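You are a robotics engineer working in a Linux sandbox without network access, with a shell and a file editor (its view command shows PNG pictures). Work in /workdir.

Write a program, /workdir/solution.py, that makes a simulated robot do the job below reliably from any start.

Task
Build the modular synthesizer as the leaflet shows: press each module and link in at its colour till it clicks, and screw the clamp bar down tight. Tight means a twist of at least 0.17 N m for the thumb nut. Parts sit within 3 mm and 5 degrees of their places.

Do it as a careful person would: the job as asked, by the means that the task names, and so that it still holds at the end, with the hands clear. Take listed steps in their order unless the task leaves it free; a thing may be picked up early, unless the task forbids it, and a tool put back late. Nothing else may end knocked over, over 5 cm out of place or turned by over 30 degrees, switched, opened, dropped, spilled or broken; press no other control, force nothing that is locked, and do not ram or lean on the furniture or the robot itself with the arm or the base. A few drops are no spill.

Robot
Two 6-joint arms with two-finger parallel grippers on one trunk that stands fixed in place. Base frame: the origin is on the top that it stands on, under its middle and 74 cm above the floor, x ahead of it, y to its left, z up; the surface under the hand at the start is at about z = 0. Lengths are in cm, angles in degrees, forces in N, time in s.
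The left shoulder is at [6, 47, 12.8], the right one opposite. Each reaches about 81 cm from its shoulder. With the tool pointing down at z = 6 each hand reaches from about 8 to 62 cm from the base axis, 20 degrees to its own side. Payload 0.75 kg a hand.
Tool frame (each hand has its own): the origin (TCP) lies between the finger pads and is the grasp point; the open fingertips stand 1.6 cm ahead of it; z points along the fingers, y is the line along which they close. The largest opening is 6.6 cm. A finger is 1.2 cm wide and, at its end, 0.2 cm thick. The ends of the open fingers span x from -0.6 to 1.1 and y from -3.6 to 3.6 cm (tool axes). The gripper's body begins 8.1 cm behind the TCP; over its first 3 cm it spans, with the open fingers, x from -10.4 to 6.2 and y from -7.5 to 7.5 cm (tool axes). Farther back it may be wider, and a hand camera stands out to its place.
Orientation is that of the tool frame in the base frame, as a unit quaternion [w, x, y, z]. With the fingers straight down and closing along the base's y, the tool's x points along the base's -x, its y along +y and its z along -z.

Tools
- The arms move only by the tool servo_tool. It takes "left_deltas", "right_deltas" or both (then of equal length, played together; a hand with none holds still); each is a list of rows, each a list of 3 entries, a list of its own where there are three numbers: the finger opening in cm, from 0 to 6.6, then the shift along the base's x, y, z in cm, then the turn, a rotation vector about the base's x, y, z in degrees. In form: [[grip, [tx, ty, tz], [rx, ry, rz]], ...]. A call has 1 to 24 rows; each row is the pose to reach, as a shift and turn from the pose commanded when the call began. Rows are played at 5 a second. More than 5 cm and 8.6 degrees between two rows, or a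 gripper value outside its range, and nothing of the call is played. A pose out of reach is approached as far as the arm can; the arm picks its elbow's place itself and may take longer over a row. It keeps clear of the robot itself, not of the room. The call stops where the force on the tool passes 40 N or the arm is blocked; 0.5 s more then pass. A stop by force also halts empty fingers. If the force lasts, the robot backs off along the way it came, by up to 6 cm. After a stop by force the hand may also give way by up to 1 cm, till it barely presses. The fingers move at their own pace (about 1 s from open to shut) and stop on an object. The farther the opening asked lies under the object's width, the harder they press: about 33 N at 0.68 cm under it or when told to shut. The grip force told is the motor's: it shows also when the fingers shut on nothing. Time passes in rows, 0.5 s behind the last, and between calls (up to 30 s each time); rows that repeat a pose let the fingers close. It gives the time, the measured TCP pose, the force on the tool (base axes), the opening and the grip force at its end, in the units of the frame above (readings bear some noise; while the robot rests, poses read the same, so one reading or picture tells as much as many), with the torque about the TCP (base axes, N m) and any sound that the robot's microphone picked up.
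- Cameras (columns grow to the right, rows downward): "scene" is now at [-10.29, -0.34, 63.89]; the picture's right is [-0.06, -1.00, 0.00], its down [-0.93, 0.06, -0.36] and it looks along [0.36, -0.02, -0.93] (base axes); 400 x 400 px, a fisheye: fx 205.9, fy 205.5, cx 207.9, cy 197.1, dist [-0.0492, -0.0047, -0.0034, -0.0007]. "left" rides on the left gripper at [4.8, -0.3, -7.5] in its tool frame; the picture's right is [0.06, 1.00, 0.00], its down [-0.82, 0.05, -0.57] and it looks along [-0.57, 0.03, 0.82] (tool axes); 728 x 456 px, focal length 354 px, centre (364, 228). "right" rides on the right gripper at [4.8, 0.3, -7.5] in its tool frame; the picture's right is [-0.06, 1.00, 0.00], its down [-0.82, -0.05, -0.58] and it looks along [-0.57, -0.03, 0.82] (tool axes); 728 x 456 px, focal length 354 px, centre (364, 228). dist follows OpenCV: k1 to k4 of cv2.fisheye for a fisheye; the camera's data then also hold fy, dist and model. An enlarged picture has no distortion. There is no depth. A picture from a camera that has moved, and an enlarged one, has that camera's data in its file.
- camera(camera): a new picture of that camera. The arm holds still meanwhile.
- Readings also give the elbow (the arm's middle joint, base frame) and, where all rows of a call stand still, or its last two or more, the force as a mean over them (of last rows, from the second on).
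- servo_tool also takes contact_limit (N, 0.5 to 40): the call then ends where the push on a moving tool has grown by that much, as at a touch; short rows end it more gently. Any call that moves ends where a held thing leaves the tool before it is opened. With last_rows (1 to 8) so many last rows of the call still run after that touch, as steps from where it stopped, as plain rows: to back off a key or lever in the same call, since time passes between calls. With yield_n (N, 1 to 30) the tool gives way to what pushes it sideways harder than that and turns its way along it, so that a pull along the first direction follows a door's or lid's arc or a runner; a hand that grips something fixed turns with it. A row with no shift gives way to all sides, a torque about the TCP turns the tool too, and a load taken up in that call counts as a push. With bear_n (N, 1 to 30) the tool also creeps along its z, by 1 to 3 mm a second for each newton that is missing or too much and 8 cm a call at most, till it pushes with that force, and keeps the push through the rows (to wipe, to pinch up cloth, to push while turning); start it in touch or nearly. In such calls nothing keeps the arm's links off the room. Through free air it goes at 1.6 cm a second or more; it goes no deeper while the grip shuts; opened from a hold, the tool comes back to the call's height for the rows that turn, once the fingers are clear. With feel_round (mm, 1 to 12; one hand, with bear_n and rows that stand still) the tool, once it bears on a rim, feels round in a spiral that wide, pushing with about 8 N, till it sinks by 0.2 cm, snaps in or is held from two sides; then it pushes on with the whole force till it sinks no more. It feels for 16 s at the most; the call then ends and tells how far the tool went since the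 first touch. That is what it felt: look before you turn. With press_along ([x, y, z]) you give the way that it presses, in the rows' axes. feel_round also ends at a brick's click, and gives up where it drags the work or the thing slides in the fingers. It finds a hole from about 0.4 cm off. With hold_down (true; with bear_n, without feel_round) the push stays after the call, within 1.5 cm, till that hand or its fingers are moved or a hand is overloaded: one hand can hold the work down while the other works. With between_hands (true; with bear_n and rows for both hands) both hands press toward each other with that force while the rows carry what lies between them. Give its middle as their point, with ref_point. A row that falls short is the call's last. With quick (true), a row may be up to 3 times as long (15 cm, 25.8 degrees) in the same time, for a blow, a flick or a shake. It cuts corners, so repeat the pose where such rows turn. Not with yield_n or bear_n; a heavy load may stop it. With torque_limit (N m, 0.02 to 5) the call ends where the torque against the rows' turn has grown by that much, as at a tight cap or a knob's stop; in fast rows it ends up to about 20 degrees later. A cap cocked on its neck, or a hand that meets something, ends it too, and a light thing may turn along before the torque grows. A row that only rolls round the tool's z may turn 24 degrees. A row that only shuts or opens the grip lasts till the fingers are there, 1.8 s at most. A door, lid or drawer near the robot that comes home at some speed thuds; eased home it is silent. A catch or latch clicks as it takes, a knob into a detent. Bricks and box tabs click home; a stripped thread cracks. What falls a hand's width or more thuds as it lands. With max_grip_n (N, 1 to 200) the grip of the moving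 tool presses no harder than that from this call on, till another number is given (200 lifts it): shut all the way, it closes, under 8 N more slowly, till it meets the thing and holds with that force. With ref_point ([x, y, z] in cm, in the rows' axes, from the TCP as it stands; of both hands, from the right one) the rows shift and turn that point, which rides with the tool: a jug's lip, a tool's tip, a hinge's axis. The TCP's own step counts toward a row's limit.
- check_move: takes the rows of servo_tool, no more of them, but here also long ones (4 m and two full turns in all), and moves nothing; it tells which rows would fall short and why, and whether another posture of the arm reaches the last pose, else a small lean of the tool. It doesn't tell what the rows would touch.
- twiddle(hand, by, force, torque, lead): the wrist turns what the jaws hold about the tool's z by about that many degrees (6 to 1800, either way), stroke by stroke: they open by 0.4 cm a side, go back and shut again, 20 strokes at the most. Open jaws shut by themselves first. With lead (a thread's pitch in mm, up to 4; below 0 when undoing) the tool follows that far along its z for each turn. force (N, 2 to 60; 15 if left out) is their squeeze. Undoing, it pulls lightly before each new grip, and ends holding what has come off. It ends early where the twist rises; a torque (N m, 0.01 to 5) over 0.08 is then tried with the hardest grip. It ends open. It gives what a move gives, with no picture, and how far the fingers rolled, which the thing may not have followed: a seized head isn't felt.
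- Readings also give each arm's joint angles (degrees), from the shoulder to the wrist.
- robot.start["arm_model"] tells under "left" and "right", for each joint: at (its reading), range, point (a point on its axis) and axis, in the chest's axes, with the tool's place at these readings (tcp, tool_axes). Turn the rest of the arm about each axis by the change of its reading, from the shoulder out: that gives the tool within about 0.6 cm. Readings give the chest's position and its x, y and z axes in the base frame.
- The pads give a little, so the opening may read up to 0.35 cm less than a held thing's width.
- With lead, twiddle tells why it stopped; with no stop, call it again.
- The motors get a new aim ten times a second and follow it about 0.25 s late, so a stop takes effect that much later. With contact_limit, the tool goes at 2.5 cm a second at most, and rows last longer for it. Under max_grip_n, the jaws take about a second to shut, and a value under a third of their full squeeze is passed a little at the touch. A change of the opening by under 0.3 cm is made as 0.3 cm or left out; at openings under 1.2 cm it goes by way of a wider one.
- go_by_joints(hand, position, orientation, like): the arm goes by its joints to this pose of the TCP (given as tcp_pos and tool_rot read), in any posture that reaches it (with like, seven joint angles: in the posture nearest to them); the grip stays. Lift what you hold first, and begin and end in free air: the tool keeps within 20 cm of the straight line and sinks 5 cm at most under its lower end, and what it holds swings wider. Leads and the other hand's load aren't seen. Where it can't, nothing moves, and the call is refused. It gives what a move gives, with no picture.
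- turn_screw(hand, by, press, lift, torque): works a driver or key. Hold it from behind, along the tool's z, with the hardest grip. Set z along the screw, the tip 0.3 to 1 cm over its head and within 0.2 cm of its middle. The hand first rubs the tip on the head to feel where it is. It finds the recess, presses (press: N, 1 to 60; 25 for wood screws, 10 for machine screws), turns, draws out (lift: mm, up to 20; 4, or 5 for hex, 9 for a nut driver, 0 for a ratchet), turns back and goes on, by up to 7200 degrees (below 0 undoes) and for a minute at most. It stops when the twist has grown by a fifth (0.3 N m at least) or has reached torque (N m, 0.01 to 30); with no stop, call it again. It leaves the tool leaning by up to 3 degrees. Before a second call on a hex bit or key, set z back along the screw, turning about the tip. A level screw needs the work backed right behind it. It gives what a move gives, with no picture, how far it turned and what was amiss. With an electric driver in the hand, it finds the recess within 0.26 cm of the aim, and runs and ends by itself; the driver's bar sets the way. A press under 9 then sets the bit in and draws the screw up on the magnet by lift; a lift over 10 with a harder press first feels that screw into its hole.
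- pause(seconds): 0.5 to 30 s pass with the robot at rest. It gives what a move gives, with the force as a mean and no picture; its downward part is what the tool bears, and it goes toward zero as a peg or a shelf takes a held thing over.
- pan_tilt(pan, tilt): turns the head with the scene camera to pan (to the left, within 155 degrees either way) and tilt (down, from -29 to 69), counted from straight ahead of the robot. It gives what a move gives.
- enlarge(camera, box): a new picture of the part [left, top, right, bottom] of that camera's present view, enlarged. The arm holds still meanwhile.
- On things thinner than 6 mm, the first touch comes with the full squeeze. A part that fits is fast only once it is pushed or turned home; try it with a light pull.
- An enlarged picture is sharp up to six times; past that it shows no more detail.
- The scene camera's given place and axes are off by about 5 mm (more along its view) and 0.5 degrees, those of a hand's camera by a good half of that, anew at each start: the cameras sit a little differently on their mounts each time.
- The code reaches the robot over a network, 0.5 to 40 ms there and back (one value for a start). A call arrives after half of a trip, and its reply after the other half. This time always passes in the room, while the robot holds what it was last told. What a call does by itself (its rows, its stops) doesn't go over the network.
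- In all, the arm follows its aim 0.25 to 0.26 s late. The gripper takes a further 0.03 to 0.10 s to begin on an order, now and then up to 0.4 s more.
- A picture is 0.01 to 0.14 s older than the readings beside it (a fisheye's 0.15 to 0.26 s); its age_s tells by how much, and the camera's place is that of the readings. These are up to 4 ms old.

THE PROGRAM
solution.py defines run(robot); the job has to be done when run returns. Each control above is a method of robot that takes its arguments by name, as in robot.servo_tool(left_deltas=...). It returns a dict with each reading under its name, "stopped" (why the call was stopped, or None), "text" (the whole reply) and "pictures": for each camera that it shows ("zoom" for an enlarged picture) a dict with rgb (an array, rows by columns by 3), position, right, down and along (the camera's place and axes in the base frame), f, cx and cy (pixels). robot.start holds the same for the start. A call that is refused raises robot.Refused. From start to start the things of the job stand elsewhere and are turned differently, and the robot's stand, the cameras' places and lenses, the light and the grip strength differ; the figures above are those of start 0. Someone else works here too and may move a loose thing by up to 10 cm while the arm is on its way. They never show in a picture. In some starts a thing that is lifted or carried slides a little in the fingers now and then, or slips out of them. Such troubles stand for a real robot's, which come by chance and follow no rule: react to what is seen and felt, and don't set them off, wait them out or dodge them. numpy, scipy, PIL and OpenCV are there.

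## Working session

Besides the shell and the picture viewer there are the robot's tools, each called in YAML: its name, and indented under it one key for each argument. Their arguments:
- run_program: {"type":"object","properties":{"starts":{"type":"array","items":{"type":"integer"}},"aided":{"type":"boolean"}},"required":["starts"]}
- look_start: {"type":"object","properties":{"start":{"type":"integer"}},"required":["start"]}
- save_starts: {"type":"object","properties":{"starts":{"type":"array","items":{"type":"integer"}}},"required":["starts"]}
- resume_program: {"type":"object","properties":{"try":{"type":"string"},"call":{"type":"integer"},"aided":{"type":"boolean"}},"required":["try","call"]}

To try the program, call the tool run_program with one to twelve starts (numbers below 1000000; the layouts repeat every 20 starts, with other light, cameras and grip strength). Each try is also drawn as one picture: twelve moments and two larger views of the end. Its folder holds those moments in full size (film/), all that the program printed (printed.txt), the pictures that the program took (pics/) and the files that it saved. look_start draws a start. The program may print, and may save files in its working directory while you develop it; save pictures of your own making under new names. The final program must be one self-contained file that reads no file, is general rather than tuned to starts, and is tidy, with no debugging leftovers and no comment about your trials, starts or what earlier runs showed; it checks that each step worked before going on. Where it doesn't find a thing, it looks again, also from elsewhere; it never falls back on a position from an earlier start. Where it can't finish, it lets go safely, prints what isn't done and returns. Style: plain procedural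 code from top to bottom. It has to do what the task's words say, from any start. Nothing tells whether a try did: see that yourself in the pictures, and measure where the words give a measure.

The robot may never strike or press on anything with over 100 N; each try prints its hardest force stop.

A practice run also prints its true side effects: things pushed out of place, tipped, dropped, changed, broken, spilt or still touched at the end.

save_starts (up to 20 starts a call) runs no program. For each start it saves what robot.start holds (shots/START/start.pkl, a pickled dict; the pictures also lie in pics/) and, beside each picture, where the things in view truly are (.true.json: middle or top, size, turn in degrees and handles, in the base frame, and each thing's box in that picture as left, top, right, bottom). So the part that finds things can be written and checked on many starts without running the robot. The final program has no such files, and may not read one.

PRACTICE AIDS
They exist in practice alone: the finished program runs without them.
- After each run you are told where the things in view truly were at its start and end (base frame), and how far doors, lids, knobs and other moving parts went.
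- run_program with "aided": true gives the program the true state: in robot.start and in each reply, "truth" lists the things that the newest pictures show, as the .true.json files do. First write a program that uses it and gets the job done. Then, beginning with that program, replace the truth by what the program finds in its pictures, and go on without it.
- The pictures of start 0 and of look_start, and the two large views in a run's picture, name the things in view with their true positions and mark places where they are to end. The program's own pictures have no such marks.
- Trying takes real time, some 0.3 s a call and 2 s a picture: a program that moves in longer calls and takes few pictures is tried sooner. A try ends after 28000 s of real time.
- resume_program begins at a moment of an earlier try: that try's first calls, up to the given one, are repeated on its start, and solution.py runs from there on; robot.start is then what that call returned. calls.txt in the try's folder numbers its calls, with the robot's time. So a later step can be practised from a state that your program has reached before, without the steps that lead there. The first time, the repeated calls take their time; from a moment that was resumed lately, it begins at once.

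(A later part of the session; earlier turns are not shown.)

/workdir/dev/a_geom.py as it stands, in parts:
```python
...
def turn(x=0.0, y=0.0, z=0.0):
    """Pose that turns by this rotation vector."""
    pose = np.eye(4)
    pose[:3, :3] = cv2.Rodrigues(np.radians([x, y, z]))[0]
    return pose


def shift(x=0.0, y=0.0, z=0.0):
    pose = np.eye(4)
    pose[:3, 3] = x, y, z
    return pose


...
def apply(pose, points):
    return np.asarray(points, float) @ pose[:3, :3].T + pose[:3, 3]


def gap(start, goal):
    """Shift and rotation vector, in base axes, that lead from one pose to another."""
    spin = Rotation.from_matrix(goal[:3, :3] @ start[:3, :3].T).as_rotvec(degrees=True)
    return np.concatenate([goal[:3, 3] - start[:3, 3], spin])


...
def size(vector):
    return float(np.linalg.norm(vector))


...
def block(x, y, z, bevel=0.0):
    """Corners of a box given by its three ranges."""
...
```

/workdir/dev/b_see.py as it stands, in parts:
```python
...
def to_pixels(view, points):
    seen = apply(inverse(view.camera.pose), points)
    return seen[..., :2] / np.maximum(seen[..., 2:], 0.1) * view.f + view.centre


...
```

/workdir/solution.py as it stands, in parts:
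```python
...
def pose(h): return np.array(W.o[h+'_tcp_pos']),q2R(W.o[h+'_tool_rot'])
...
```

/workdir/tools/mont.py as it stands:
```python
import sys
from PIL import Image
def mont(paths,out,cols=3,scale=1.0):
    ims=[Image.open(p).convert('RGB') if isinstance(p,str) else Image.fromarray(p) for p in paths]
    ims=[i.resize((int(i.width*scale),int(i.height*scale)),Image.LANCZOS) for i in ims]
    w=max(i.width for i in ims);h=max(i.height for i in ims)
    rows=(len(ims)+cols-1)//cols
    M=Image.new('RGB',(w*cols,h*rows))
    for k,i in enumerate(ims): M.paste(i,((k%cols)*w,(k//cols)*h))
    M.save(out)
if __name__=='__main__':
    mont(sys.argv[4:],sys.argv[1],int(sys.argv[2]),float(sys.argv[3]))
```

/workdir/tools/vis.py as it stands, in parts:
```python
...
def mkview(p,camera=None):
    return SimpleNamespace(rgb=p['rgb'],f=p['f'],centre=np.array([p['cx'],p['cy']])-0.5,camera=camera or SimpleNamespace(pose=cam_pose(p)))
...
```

```bash
cd /workdir; cat > dev/c_kin.py <<'EOF'
# ---------------------------------------------------------------- the arms' kinematics

DOWN = turn(y=180)
ELBOW, FOREARM, WRIST = (5.955, 0.0, 30.0), 30.0, 19.98
LOW = np.array([-170.0, -100.0, 8.0, -168.0, 12.0, -168.0])
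HIGH = np.array([170.0, 66.0, 172.0, 168.0, 122.0, 168.0])


def links(arm, joints):
    """Poses of the six joints, each turning about its z or y, and last of the tool."""
    steps = (shift(*arm.shoulder) @ turn(z=joints[0]), turn(y=joints[1]), shift(*ELBOW) @ turn(y=joints[2]),
             shift(z=FOREARM) @ turn(z=joints[3]), turn(y=joints[4]), turn(z=joints[5]), shift(z=WRIST))
    return list(itertools.accumulate(steps, np.matmul))


def forward(arm, joints):
    return links(arm, joints)[-1]


def solve(arm, pose):
    """Joint angles for a tool pose, with the elbow up; None if it is too far away."""
    x, y, z = pose[:3, 3] - WRIST * pose[:3, 2] - arm.shoulder
    upper, bend = size(ELBOW), np.arctan2(ELBOW[0], ELBOW[2])
    cosine = (x * x + y * y + z * z - upper ** 2 - FOREARM ** 2) / (2 * upper * FOREARM)
    if abs(cosine) > 1:
        return None
    fold = np.arccos(cosine)
    lift = np.arctan2(np.hypot(x, y), z) - np.arctan2(FOREARM * np.sin(fold), upper + FOREARM * cosine)
    first = np.degrees([np.arctan2(y, x), lift - bend, fold + bend])
    rest = (turn(z=first[0]) @ turn(y=first[1] + first[2]))[:3, :3].T @ pose[:3, :3]
    last = np.arctan2(rest[1, 2], rest[0, 2]), np.arccos(np.clip(rest[2, 2], -1, 1)), np.arctan2(rest[2, 1], -rest[2, 0])
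    return np.concatenate([first, np.degrees(last)])

EOF
cat > dev/e4.py <<'EOF'
import pickle
W=SimpleNamespace(log=[])
def read(o):
    W.o=o
    for a in W.arms.values():
        q=o[a.name+'_tool_rot']; T=np.eye(4); T[:3,:3]=Rotation.from_quat([*q[1:],q[0]]).as_matrix(); T[:3,3]=o[a.name+'_tcp_pos']
        a.read=T; a.joints=np.delete(o[a.name+'_joint angles'],2)*a.signs
def init(robot):
    W.robot=robot; s=robot.start
    W.arms={h:SimpleNamespace(name=h,shoulder=np.array([6,k*47,12.8]),signs=np.array([-k,1,1,-k,1,-k]),grip=6.6) for h,k in(('left',1),('right',-1))}
    read(s)
    for a in W.arms.values(): a.aim=a.read.copy()
def play(a,poses,**kw):
    for i in range(0,len(poses),24):
        ch=poses[i:i+24]; g=[gap(a.aim,p) for p in ch]
        read(W.robot.servo_tool(**{a.name+'_deltas':[[a.grip,x[:3].tolist(),x[3:].tolist()] for x in g]},**kw))
        a.aim=ch[-1]
        if W.o['stopped']: print('STOP',W.o['stopped']); a.aim=a.read.copy(); return
def jmove(a,q1):
    q0=solve(a,a.aim); n=1
    while True:
        P=[forward(a,q0+(q1-q0)*k/n) for k in range(n+1)]
        G=np.array([gap(p,r) for p,r in zip(P,P[1:])])
        if np.linalg.norm(G[:,:3],axis=1).max()<3.5 and np.linalg.norm(G[:,3:],axis=1).max()<8: break
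        n+=1
    play(a,P[1:]+[P[-1]]*2)
def snap(cam,box=None,tag=''):
    o=W.robot.camera(camera=cam) if box is None else W.robot.enlarge(camera=cam,box=[float(b) for b in box])
    p=o['pictures'][cam if box is None else 'zoom']
    note(tag,cam=cam,pic=p,truth=o.get('truth')); return p
def note(tag,**kw):
    W.log.append(dict(tag=tag,o={k:v for k,v in W.o.items() if k not in('pictures','truth')},arms={h:dict(aim=a.aim.copy(),read=a.read.copy(),joints=a.joints.copy()) for h,a in W.arms.items()},**kw))
def fish(p,X):
    X=np.atleast_2d(X)-p['position']; c=np.stack([X@p['right'],X@p['down'],X@p['along']],-1)
    r=np.hypot(c[:,0],c[:,1]); t=np.arctan2(r,c[:,2]); k=p['dist']
    td=t*(1+k[0]*t**2+k[1]*t**4+k[2]*t**6+k[3]*t**8)
    return np.stack([p['f']*td*c[:,0]/r+p['cx'],p['fy']*td*c[:,1]/r+p['cy']],-1)
def park(a): 
    k=np.sign(a.shoulder[1]); jmove(a,solve(a,shift(26,k*56,30)@DOWN))
def survey(robot):
    for a in W.arms.values(): park(a)
    read(robot.pan_tilt(pan=0,tilt=62))
    p=snap('scene',tag='fish')
    for x in (37,13):
        for y in (29,-2,-33):
            u=fish(p,np.array([x,y,0.]))[0]; snap('scene',[u[0]-52,u[1]-52,u[0]+52,u[1]+52],'tile')
    return p
def run(robot):
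    init(robot); p=survey(robot)
    th={(t['name'],tuple(t['centre'])):t for l in W.log for t in l['truth']}
    case=[t for t in th.values() if t['name']=='synthesizer case'][0]['centre']
    for t in th.values():
        if any(w in t['name'] for w in('module','link','nut','case','bar')) and 'stock' not in t['name']:
            u=fish(p,np.array(t['centre'],float))[0]; r=36 if t['size'][0]>15 else 25
            snap('scene',[u[0]-r,u[1]-r,u[0]+r,u[1]+r],t['name'])
    rng=np.random.default_rng(int(abs(robot.start['left_tcp_pos'][0])*100))
    for a in W.arms.values():
        k=np.sign(a.shoulder[1]); n=0
        while n<9:
            yaw=rng.uniform(-110,110); 
            T=shift(rng.uniform(18,34),case[1]+k*rng.uniform(-4,24),rng.uniform(15,21))@turn(z=yaw)@turn(y=rng.uniform(-35,20))@DOWN
            q=solve(a,T)
            if q is None or (q<LOW).any() or (q>HIGH).any() or q[2]<22: continue
            q0=solve(a,a.aim)
            pts=np.concatenate([apply(forward(a,q0+(q-q0)*s),block((-10.4,6.2),(-7.5,7.5),(-14,-8)).tolist()+[[0,0,2]]) for s in np.linspace(0,1,12)])
            if (pts[:,0]>43+0.36*pts[:,2]).any() or pts[:,2].min()<11.5: continue
            eye=apply(T,[4.8,0,-7.5]); d=T[:3,:3]@[-.42,0,.9]; hit=eye+d*(3-eye[2])/d[2]
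            if size(hit[:2]-np.array(case[:2]))>(12 if n%3 else 22): continue
            jmove(a,q); snap(a.name,tag='cal'); n+=1
        jmove(a,solve(a,shift(24,k*25,26)@DOWN)); park(a)
    pickle.dump(W.log,open('log.pkl','wb'))
EOF
cat dev/a_geom.py dev/c_kin.py dev/e4.py > solution.py; python3 - <<'EOF'
exec(open('/workdir/solution.py').read())
st=pickle.load(open('/workdir/shots/3/start.pkl','rb'))
init(SimpleNamespace(start=st))
for a in W.arms.values(): print(a.joints,solve(a,a.read).round(2),gap(a.read,forward(a,a.joints)).round(2), solve(a,shift(26,np.sign(a.shoulder[1])*56,30)@DOWN))
EOF
```

```text
[-5.190e+01  1.960e+01  5.420e+01 -1.000e-01  1.075e+02 -5.160e+01] [-5.1950e+01  1.9570e+01  5.4140e+01  1.0000e-02  1.0759e+02 -5.1610e+01] [ 0.02 -0.02 -0.05 -0.07  0.08  0.02] [ 2.42277453e+01 -2.47112084e+01  1.00356449e+02 -2.97220417e-15
  1.04354760e+02  2.42277453e+01]
[ 50.6  10.8  65.5   0.  105.   50.3] [ 5.0580e+01  1.0900e+01  6.5320e+01 -4.0000e-02  1.0508e+02  5.0230e+01] [-0.05 -0.01 -0.02  0.03  0.03 -0.04] [-2.42277453e+01 -2.47112084e+01  1.00356449e+02  2.97220417e-15
  1.04354760e+02 -2.42277453e+01]
```

run_program:
  starts: [0,2,6,11,12,14,16,19]
  aided: true

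```text
start 0: the program ran to its end; ended at 75 s after 62 calls; force stops 0; side effects: none; picture: runs/007_start0/film.png
truly, at the start (base frame, cm): synthesizer case middle [33.3, 2.9, 4.5], turned -90.0 degrees; clamp bar middle [20.8, -17.6, 2.4], turned -90.0 degrees; orange oscillator module middle [36.3, -26.0, 2.9], turned -144.0 degrees; purple filter module middle [35.4, 20.5, 2.9], turned 75.0 degrees; white amplifier module middle [38.8, 30.6, 2.9], turned 56.0 degrees; pink output module middle [31.6, -12.4, 2.9], turned 98.0 degrees; red shorting link middle [9.7, 20.0, 0.6], turned 174.0 degrees; blue shorting link middle [10.6, 25.8, 0.6], turned 124.0 degrees; synthesizer kit board middle [30.8, 2.9, 1.0], turned -90.0 degrees; yellow kids t-shirt middle [31.2, 47.7, 2.7], its own corners (two of the hem, then the upper outer ends) [[24.3, 49.2, 0.1], [37.8, 58.7, 0.7], [38.8, 45.0, 0.2], [31.0, 46.4, 0.1]], the middle of its top edge [37.4, 44.9, 0.6], 20% lying open; synthesizer leaflet middle [54.5, -0.9, 13.3], turned -90.0 degrees
truly, at the end (base frame, cm): synthesizer case middle [33.3, 2.9, 4.5], turned -90.0 degrees; clamp bar middle [20.8, -17.6, 2.4], turned -90.0 degrees; orange oscillator module middle [36.3, -26.0, 2.9], turned -144.0 degrees; purple filter module middle [35.4, 20.5, 2.9], turned 75.0 degrees; white amplifier module middle [38.8, 30.6, 2.9], turned 56.0 degrees; pink output module middle [31.6, -12.4, 2.9], turned 98.0 degrees; thumb nut middle [17.3, 15.2, 1.0], turned -20.0 degrees; thumb nut middle [14.4, 8.0, 0.8], turned -151.0 degrees; red shorting link middle [9.7, 20.0, 0.6], turned 174.0 degrees; yellow shorting link middle [22.3, 16.9, 2.4], turned -90.0 degrees; blue shorting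 link middle [10.6, 25.8, 0.6], turned 124.0 degrees; yellow kids t-shirt middle [31.2, 47.7, 2.7], its own corners (two of the hem, then the upper outer ends) [[24.3, 49.2, 0.1], [37.8, 58.7, 0.7], [38.8, 45.0, 0.2], [31.0, 46.4, 0.1]], the middle of its top edge [37.4, 44.9, 0.6], 20% lying open

start 2: the program ran to its end; ended at 80 s after 62 calls; force stops 0; side effects: none; picture: runs/007_start2/film.png
truly, at the start (base frame, cm): synthesizer case middle [33.3, 2.9, 4.5], turned -90.0 degrees; clamp bar middle [20.8, -17.6, 2.4], turned -90.0 degrees; orange oscillator module middle [32.8, -30.5, 2.8], turned -64.0 degrees; purple filter module middle [34.3, 19.9, 4.1], turned -92.0 degrees; white amplifier module middle [34.3, 28.4, 4.1], turned -88.0 degrees; pink output module middle [34.3, -14.1, 4.1], turned -93.0 degrees; thumb nut middle [13.4, 9.1, 0.8], turned -69.0 degrees; thumb nut middle [15.1, 2.1, 0.8], turned -45.0 degrees; red shorting link middle [7.6, 21.3, 0.6], turned -63.0 degrees; yellow shorting link middle [12.9, 15.5, 0.6], turned -111.0 degrees; blue shorting link middle [19.1, 26.8, 1.7], turned -161.0 degrees; yellow kids t-shirt middle [31.2, 47.7, 2.7], its own corners (two of the hem, then the upper outer ends) [[24.3, 49.2, 0.1], [37.8, 58.7, 0.7], [38.8, 45.0, 0.2], [31.0, 46.4, 0.1]], the middle of its top edge [37.4, 44.9, 0.6], 20% lying open; synthesizer kit board middle [30.8, 2.9, 1.0], turned -90.0 degrees; stickers stock case middle [73.5, -25.0, 4.0], turned 0.0 degrees; synthesizer leaflet middle [53.9, 2.9, 13.3], turned -90.0 degrees
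truly, at the end (base frame, cm): synthesizer case middle [33.3, 2.9, 4.5], turned -90.0 degrees; clamp bar middle [20.8, -17.6, 2.4], turned -90.0 degrees; orange oscillator module middle [32.8, -30.5, 2.8], turned -64.0 degrees; purple filter module middle [34.3, 19.9, 4.1], turned -92.0 degrees; white amplifier module middle [34.3, 28.4, 4.1], turned -88.0 degrees; pink output module middle [34.3, -14.1, 4.1], turned -93.0 degrees; thumb nut middle [13.4, 9.1, 0.8], turned -69.0 degrees; thumb nut middle [15.1, 2.1, 0.8], turned -45.0 degrees; red shorting link middle [7.6, 21.3, 0.6], turned -63.0 degrees; yellow shorting link middle [12.9, 15.5, 0.6], turned -111.0 degrees; blue shorting link middle [19.1, 26.8, 1.7], turned -161.0 degrees; yellow kids t-shirt middle [31.2, 47.7, 2.7], its own corners (two of the hem, then the upper outer ends) [[24.3, 49.2, 0.1], [37.8, 58.7, 0.7], [38.8, 45.0, 0.2], [31.0, 46.4, 0.1]], the middle of its top edge [37.4, 44.9, 0.6], 20% lying open

start 6: the program ran to its end; ended at 77 s after 62 calls; force stops 0; side effects: none; picture: runs/007_start6/film.png
truly, at the start (base frame, cm): synthesizer case middle [33.3, 2.9, 4.5], turned -90.0 degrees; clamp bar middle [20.8, -17.6, 2.4], turned -90.0 degrees; orange oscillator module middle [27.8, -26.2, 2.9], turned 168.0 degrees; purple filter module middle [34.3, 19.9, 4.1], turned -92.0 degrees; white amplifier module middle [32.6, 31.0, 2.9], turned -82.0 degrees; pink output module middle [31.2, -10.9, 2.9], turned -93.0 degrees; red shorting link middle [19.9, 25.4, 1.7], turned 2.0 degrees; yellow shorting link middle [12.3, 15.3, 0.6], turned -174.0 degrees; blue shorting link middle [8.7, 25.1, 0.6], turned -123.0 degrees; synthesizer kit board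 middle [30.8, 2.9, 1.0], turned -90.0 degrees; synthesizer leaflet middle [53.9, 2.9, 13.3], turned -90.0 degrees; yellow kids t-shirt middle [31.2, 47.7, 2.7], its own corners (two of the hem, then the upper outer ends) [[24.3, 49.2, 0.1], [37.8, 58.7, 0.7], [38.8, 45.0, 0.2], [31.0, 46.4, 0.1]], the middle of its top edge [37.4, 44.9, 0.6], 20% lying open
truly, at the end (base frame, cm): synthesizer case middle [33.3, 2.9, 4.5], turned -90.0 degrees; clamp bar middle [20.8, -17.6, 2.4], turned -90.0 degrees; orange oscillator module middle [27.8, -26.2, 2.9], turned 168.0 degrees; purple filter module middle [34.3, 19.9, 4.1], turned -92.0 degrees; white amplifier module middle [32.6, 31.0, 2.9], turned -82.0 degrees; pink output module middle [31.2, -10.9, 2.9], turned -93.0 degrees; thumb nut middle [14.3, -12.2, 0.8], turned -105.0 degrees; thumb nut middle [20.9, 11.9, 1.9], turned -35.0 degrees; red shorting link middle [19.9, 25.4, 1.7], turned 2.0 degrees; yellow shorting link middle [12.3, 15.3, 0.6], turned -174.0 degrees; blue shorting link middle [8.7, 25.1, 0.6], turned -123.0 degrees; yellow kids t-shirt middle [31.2, 47.7, 2.7], its own corners (two of the hem, then the upper outer ends) [[24.3, 49.2, 0.1], [37.8, 58.7, 0.7], [38.8, 45.0, 0.2], [31.0, 46.4, 0.1]], the middle of its top edge [37.4, 44.9, 0.6], 20% lying open

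start 11: the program ran to its end; ended at 84 s after 64 calls; force stops 0; side effects: none; picture: runs/007_start11/film.png
truly, at the start (base frame, cm): synthesizer case middle [33.3, 2.9, 4.5], turned -90.0 degrees; clamp bar middle [20.8, -17.6, 2.4], turned -90.0 degrees; orange oscillator module middle [37.1, -25.1, 2.9], turned -152.0 degrees; purple filter module middle [34.3, 19.9, 4.1], turned -92.0 degrees; white amplifier module middle [34.3, 28.4, 4.1], turned -88.0 degrees; pink output module middle [34.3, -14.1, 4.1], turned -93.0 degrees; red shorting link middle [17.0, 24.1, 0.9], turned -111.0 degrees; yellow shorting link middle [17.7, 16.9, 1.2], turned 65.0 degrees; blue shorting link middle [9.5, 19.8, 0.6], turned -57.0 degrees; synthesizer kit board middle [30.8, 2.9, 1.0], turned -90.0 degrees; synthesizer leaflet middle [53.9, 2.9, 13.3], turned -90.0 degrees; yellow kids t-shirt middle [31.2, 47.7, 2.7], its own corners (two of the hem, then the upper outer ends) [[24.3, 49.2, 0.1], [37.8, 58.7, 0.7], [38.8, 45.0, 0.2], [31.0, 46.4, 0.1]], the middle of its top edge [37.4, 44.9, 0.6], 20% lying open
truly, at the end (base frame, cm): synthesizer case middle [33.3, 2.9, 4.5], turned -90.0 degrees; clamp bar middle [20.8, -17.6, 2.4], turned -90.0 degrees; orange oscillator module middle [37.1, -25.1, 2.9], turned -152.0 degrees; purple filter module middle [34.3, 19.9, 4.1], turned -92.0 degrees; white amplifier module middle [34.3, 28.4, 4.1], turned -88.0 degrees; pink output module middle [34.3, -14.1, 4.1], turned -93.0 degrees; thumb nut middle [15.1, 10.9, 0.8], turned 110.0 degrees; thumb nut middle [17.3, -8.4, 1.0], turned -90.0 degrees; red shorting link middle [17.0, 24.1, 0.9], turned -111.0 degrees; yellow shorting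 link middle [17.7, 16.9, 1.2], turned 65.0 degrees; blue shorting link middle [9.5, 19.8, 0.6], turned -57.0 degrees; yellow kids t-shirt middle [31.2, 47.7, 2.7], its own corners (two of the hem, then the upper outer ends) [[24.3, 49.2, 0.1], [37.8, 58.7, 0.7], [38.8, 45.0, 0.2], [31.0, 46.4, 0.1]], the middle of its top edge [37.4, 44.9, 0.6], 20% lying open

start 12: the program ran to its end; ended at 86 s after 62 calls; force stops 0; side effects: none; picture: runs/007_start12/film.png
truly, at the start (base frame, cm): synthesizer case middle [33.5, -5.6, 4.5], turned 91.0 degrees; clamp bar middle [20.8, -27.6, 2.4], turned -90.0 degrees; orange oscillator module middle [39.9, -35.9, 2.9], turned -122.0 degrees; purple filter module middle [34.3, 9.9, 4.1], turned -92.0 degrees; white amplifier module middle [36.2, 16.9, 2.9], turned 88.0 degrees; pink output module middle [34.3, -24.1, 4.1], turned -93.0 degrees; red shorting link middle [19.0, 12.3, 1.7], turned 107.0 degrees; yellow shorting link middle [11.7, 7.5, 0.6], turned -88.0 degrees; blue shorting link middle [24.0, 23.5, 1.7], turned 35.0 degrees; synthesizer kit board middle [30.8, -7.1, 1.0], turned -90.0 degrees; synthesizer leaflet middle [53.9, -7.1, 13.3], turned -90.0 degrees; yellow kids t-shirt middle [31.2, 37.7, 2.7], its own corners (two of the hem, then the upper outer ends) [[24.3, 39.2, 0.1], [37.8, 48.7, 0.7], [38.8, 35.0, 0.2], [31.0, 36.4, 0.1]], the middle of its top edge [37.4, 34.9, 0.6], 20% lying open
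truly, at the end (base frame, cm): synthesizer case middle [33.5, -5.6, 4.5], turned 91.0 degrees; clamp bar middle [20.8, -27.6, 2.4], turned -90.0 degrees; orange oscillator module middle [39.9, -35.9, 2.9], turned -122.0 degrees; purple filter module middle [34.3, 9.9, 4.1], turned -92.0 degrees; white amplifier module middle [36.2, 16.9, 2.9], turned 88.0 degrees; pink output module middle [34.3, -24.1, 4.1], turned -93.0 degrees; thumb nut middle [19.9, -5.5, 1.9], turned -80.0 degrees; thumb nut middle [13.9, -10.0, 0.8], turned -128.0 degrees; red shorting link middle [19.0, 12.3, 1.7], turned 107.0 degrees; yellow shorting link middle [11.7, 7.5, 0.6], turned -88.0 degrees; yellow kids t-shirt middle [31.2, 37.7, 2.7], its own corners (two of the hem, then the upper outer ends) [[24.3, 39.2, 0.1], [37.8, 48.7, 0.7], [38.8, 35.0, 0.2], [31.0, 36.4, 0.1]], the middle of its top edge [37.4, 34.9, 0.6], 20% lying open

start 14: the program ran to its end; ended at 76 s after 61 calls; force stops 0; side effects: none; picture: runs/007_start14/film.png
truly, at the start (base frame, cm): synthesizer case middle [33.3, 2.9, 4.5], turned -90.0 degrees; clamp bar middle [20.8, -17.6, 2.4], turned -90.0 degrees; orange oscillator module middle [35.5, -30.3, 2.6], turned -90.0 degrees; purple filter module middle [34.3, 19.9, 4.1], turned -92.0 degrees; white amplifier module middle [34.3, 28.4, 4.1], turned -88.0 degrees; pink output module middle [30.6, -17.7, 2.9], turned 15.0 degrees; thumb nut middle [15.2, 8.0, 0.8], turned -100.0 degrees; red shorting link middle [24.6, 22.6, 1.7], turned -154.0 degrees; blue shorting link middle [20.6, 32.6, 1.7], turned -59.0 degrees; synthesizer kit board middle [30.8, 2.9, 1.0], turned -90.0 degrees; synthesizer leaflet middle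 [53.9, 2.9, 13.3], turned -90.0 degrees; yellow kids t-shirt middle [31.2, 47.7, 2.7], its own corners (two of the hem, then the upper outer ends) [[24.3, 49.2, 0.1], [37.8, 58.7, 0.7], [38.8, 45.0, 0.2], [31.0, 46.4, 0.1]], the middle of its top edge [37.4, 44.9, 0.6], 20% lying open
truly, at the end (base frame, cm): synthesizer case middle [33.3, 2.9, 4.5], turned -90.0 degrees; clamp bar middle [20.8, -17.6, 2.4], turned -90.0 degrees; orange oscillator module middle [35.5, -30.3, 2.6], turned -90.0 degrees; purple filter module middle [34.3, 19.9, 4.1], turned -92.0 degrees; white amplifier module middle [34.3, 28.4, 4.1], turned -88.0 degrees; pink output module middle [30.6, -17.7, 2.9], turned 15.0 degrees; thumb nut middle [21.5, -3.5, 1.9], turned -31.0 degrees; blue shorting link middle [20.6, 32.6, 1.7], turned -59.0 degrees; yellow kids t-shirt middle [31.2, 47.7, 2.7], its own corners (two of the hem, then the upper outer ends) [[24.3, 49.2, 0.1], [37.8, 58.7, 0.7], [38.8, 45.0, 0.2], [31.0, 46.4, 0.1]], the middle of its top edge [37.4, 44.9, 0.6], 20% lying open

start 16: the program ran to its end; ended at 84 s after 61 calls; force stops 0; side effects: none; picture: runs/007_start16/film.png
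truly, at the start (base frame, cm): synthesizer case middle [33.3, -7.1, 4.5], turned -90.0 degrees; clamp bar middle [20.8, -27.6, 2.4], turned -90.0 degrees; orange oscillator module middle [38.6, -37.2, 2.9], turned 8.0 degrees; purple filter module middle [34.3, 9.9, 4.1], turned -92.0 degrees; white amplifier module middle [34.3, 18.4, 4.1], turned -88.0 degrees; pink output module middle [27.3, -28.3, 2.9], turned 11.0 degrees; red shorting link middle [19.3, 12.2, 1.7], turned 85.0 degrees; yellow shorting link middle [16.9, 7.1, 1.1], turned -176.0 degrees; blue shorting link middle [12.3, 21.2, 0.6], turned -33.0 degrees; synthesizer kit board middle [30.8, -7.1, 1.0], turned -90.0 degrees; synthesizer leaflet middle [54.6, -6.5, 13.3], turned -91.0 degrees; yellow kids t-shirt middle [31.2, 37.7, 2.7], its own corners (two of the hem, then the upper outer ends) [[24.3, 39.2, 0.1], [37.8, 48.7, 0.7], [38.8, 35.0, 0.2], [31.0, 36.4, 0.1]], the middle of its top edge [37.4, 34.9, 0.6], 20% lying open
truly, at the end (base frame, cm): synthesizer case middle [33.3, -7.1, 4.5], turned -90.0 degrees; clamp bar middle [20.8, -27.6, 2.4], turned -90.0 degrees; orange oscillator module middle [38.6, -37.2, 2.9], turned 8.0 degrees; purple filter module middle [34.3, 9.9, 4.1], turned -92.0 degrees; white amplifier module middle [34.3, 18.4, 4.1], turned -88.0 degrees; pink output module middle [27.3, -28.3, 2.9], turned 11.0 degrees; thumb nut middle [17.2, -5.4, 0.9], turned -163.0 degrees; thumb nut middle [19.0, -13.8, 1.9], turned -62.0 degrees; red shorting link middle [19.3, 12.2, 1.7], turned 85.0 degrees; yellow shorting link middle [16.9, 7.1, 1.1], turned -176.0 degrees; blue shorting link middle [12.3, 21.2, 0.6], turned -33.0 degrees; yellow kids t-shirt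 middle [31.2, 37.7, 2.7], its own corners (two of the hem, then the upper outer ends) [[24.3, 39.2, 0.1], [37.8, 48.7, 0.7], [38.8, 35.0, 0.2], [31.0, 36.4, 0.1]], the middle of its top edge [37.4, 34.9, 0.6], 20% lying open

start 19: the program ran to its end; ended at 81 s after 63 calls; force stops 0; side effects: none; picture: runs/007_start19/film.png
truly, at the start (base frame, cm): synthesizer case middle [31.3, 6.4, 4.5], turned 2.0 degrees; clamp bar middle [20.8, -17.6, 2.4], turned -90.0 degrees; orange oscillator module middle [36.0, -29.7, 3.0], turned -78.0 degrees; purple filter module middle [32.3, 20.2, 2.9], turned -109.0 degrees; white amplifier module middle [34.3, 28.4, 4.1], turned -88.0 degrees; pink output module middle [34.3, -14.1, 4.1], turned -93.0 degrees; red shorting link middle [10.7, 18.3, 0.6], turned 93.0 degrees; yellow shorting link middle [22.3, 16.9, 2.4], turned -90.0 degrees; blue shorting link middle [19.9, 22.0, 1.7], turned 83.0 degrees; synthesizer kit board middle [30.8, 2.9, 1.0], turned -90.0 degrees; synthesizer leaflet middle [54.2, 1.8, 13.3], turned -91.0 degrees; yellow kids t-shirt middle [31.2, 47.7, 2.7], its own corners (two of the hem, then the upper outer ends) [[24.3, 49.2, 0.1], [37.8, 58.7, 0.7], [38.8, 45.0, 0.2], [31.0, 46.4, 0.1]], the middle of its top edge [37.4, 44.9, 0.6], 20% lying open
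truly, at the end (base frame, cm): synthesizer case middle [31.3, 6.4, 4.5], turned 2.0 degrees; clamp bar middle [20.8, -17.6, 2.4], turned -90.0 degrees; orange oscillator module middle [36.0, -29.7, 3.0], turned -78.0 degrees; purple filter module middle [32.3, 20.2, 2.9], turned -109.0 degrees; white amplifier module middle [34.3, 28.4, 4.1], turned -88.0 degrees; pink output module middle [34.3, -14.1, 4.1], turned -93.0 degrees; thumb nut middle [15.6, -15.5, 0.8], turned 135.0 degrees; red shorting link middle [10.7, 18.3, 0.6], turned 93.0 degrees; yellow shorting link middle [22.3, 16.9, 2.4], turned -90.0 degrees; blue shorting link middle [19.9, 22.0, 1.7], turned 83.0 degrees; yellow kids t-shirt middle [31.2, 47.7, 2.7], its own corners (two of the hem, then the upper outer ends) [[24.3, 49.2, 0.1], [37.8, 58.7, 0.7], [38.8, 45.0, 0.2], [31.0, 46.4, 0.1]], the middle of its top edge [37.4, 44.9, 0.6], 20% lying open
```

```bash
cd /workdir; ls runs; cat runs/*start19/printed.txt; df -h . | tail -1
```

```text
002_start1
003_start1
004_start1
005_start1
006_start1
007_start0
007_start11
007_start12
007_start14
007_start16
007_start19
007_start2
007_start6
/dev/vda        252G  1.9G   80G   3% /
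```

```bash
cd /workdir; cat > /tmp/c.py <<'EOF'
exec(open('tools/vis.py').read())
import glob
def patch(L,X,cam='scene',tag='tile'):
    out=[]
    for l in L:
        if l['tag']!=tag or l['cam']!=cam: continue
        v=mkview(l['pic']); u=to_pixels(v,np.array(X,float)).round().astype(int)
        if (u>5).all() and (u<394).all(): out.append(np.median(v.rgb[u[1]-2:u[1]+3,u[0]-2:u[0]+3].reshape(-1,3),0))
    return out
for f in sorted(glob.glob('runs/007_*/log.pkl')):
    L=pickle.load(open(f,'rb')); by=[t for l in L for t in l['truth'] if 'board' in t['name']][0]['centre'][1]
    print(f[9:16],'table',patch(L,[12,-30,0]),'green',patch(L,[24,by-12,1.1]))
    for cam in('left','right'):
        r=[]
        for l in L:
            if l['tag']=='cal' and l['cam']==cam:
                im=l['pic']['rgb']; h=cv2.cvtColor(im,cv2.COLOR_RGB2HSV).astype(int)
                g=(abs(h[...,0]-72)<15)&(h[...,1]>50)&(h[...,2]>50)
                r.append(np.median(im[g],0).astype(int).tolist())
        print('   ',cam,r[:5])
EOF
python3 /tmp/c.py 2>&1 | sed 's/array//g'
```

```text
start0/ table [([164., 136., 102.])] green [([49., 66., 55.]), ([44., 60., 50.])]
    left [[62, 83, 69], [49, 67, 55], [55, 76, 63], [62, 85, 71], [52, 71, 59]]
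    right [[63, 82, 65], [67, 90, 72], [64, 85, 68], [69, 90, 72], [63, 82, 66]]
start11 table [([151., 125.,  90.])] green [([48., 67., 53.]), ([43., 60., 48.])]
    left [[75, 99, 77], [70, 93, 71], [77, 102, 79], [72, 95, 73], [65, 86, 66]]
    right [[66, 89, 70], [60, 81, 64], [66, 89, 71], [57, 77, 62], [64, 86, 67]]
start12 table [([190., 156., 117.])] green [([ 75., 100.,  82.]), ([69., 93., 75.]), ([69., 93., 76.]), ([69., 93., 76.])]
    left [[66, 89, 71], [72, 98, 78], [61, 85, 69], [70, 96, 79], [66, 90, 71]]
    right [[73, 103, 86], [59, 84, 70], [63, 90, 74], [63, 88, 73], [65, 91, 76]]
start14 table [([157., 142., 108.])] green [([52., 77., 65.]), ([49., 72., 61.])]
    left [[62, 88, 72], [58, 82, 66], [58, 80, 64], [62, 88, 72], [59, 82, 66]]
    right [[60, 83, 62], [58, 77, 61], [61, 82, 63], [58, 79, 62], [56, 75, 59]]
start16 table [([145., 121.,  88.])] green [([50., 71., 55.]), ([47., 66., 52.]), ([46., 65., 51.]), ([46., 65., 51.])]
    left [[57, 80, 64], [66, 93, 74], [60, 85, 68], [65, 91, 72], [51, 72, 58]]
    right [[42, 65, 51], [45, 66, 53], [54, 77, 63], [46, 68, 55], [50, 73, 59]]
start19 table [([157., 129.,  93.])] green [([54., 73., 58.]), ([50., 67., 53.])]
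    left [[54, 74, 60], [65, 88, 70], [54, 73, 58], [62, 85, 69], [63, 85, 68]]
    right [[63, 83, 68], [61, 80, 64], [61, 82, 65], [55, 73, 59], [49, 67, 54]]
start2/ table [([158., 125.,  90.])] green [([50., 65., 54.]), ([45., 59., 47.])]
    left [[60, 79, 63], [62, 84, 67], [57, 76, 61], [61, 83, 67], [58, 79, 63]]
    right [[53, 74, 59], [53, 74, 61], [49, 68, 54], [46, 66, 54], [47, 65, 52]]
start6/ table [([153., 135., 106.])] green [([40., 59., 51.]), ([37., 56., 47.])]
    left [[67, 93, 74], [52, 72, 57], [55, 75, 60], [52, 72, 58], [53, 73, 59]]
    right [[45, 64, 54], [50, 71, 59], [56, 79, 65], [52, 72, 60], [50, 71, 59]]
```

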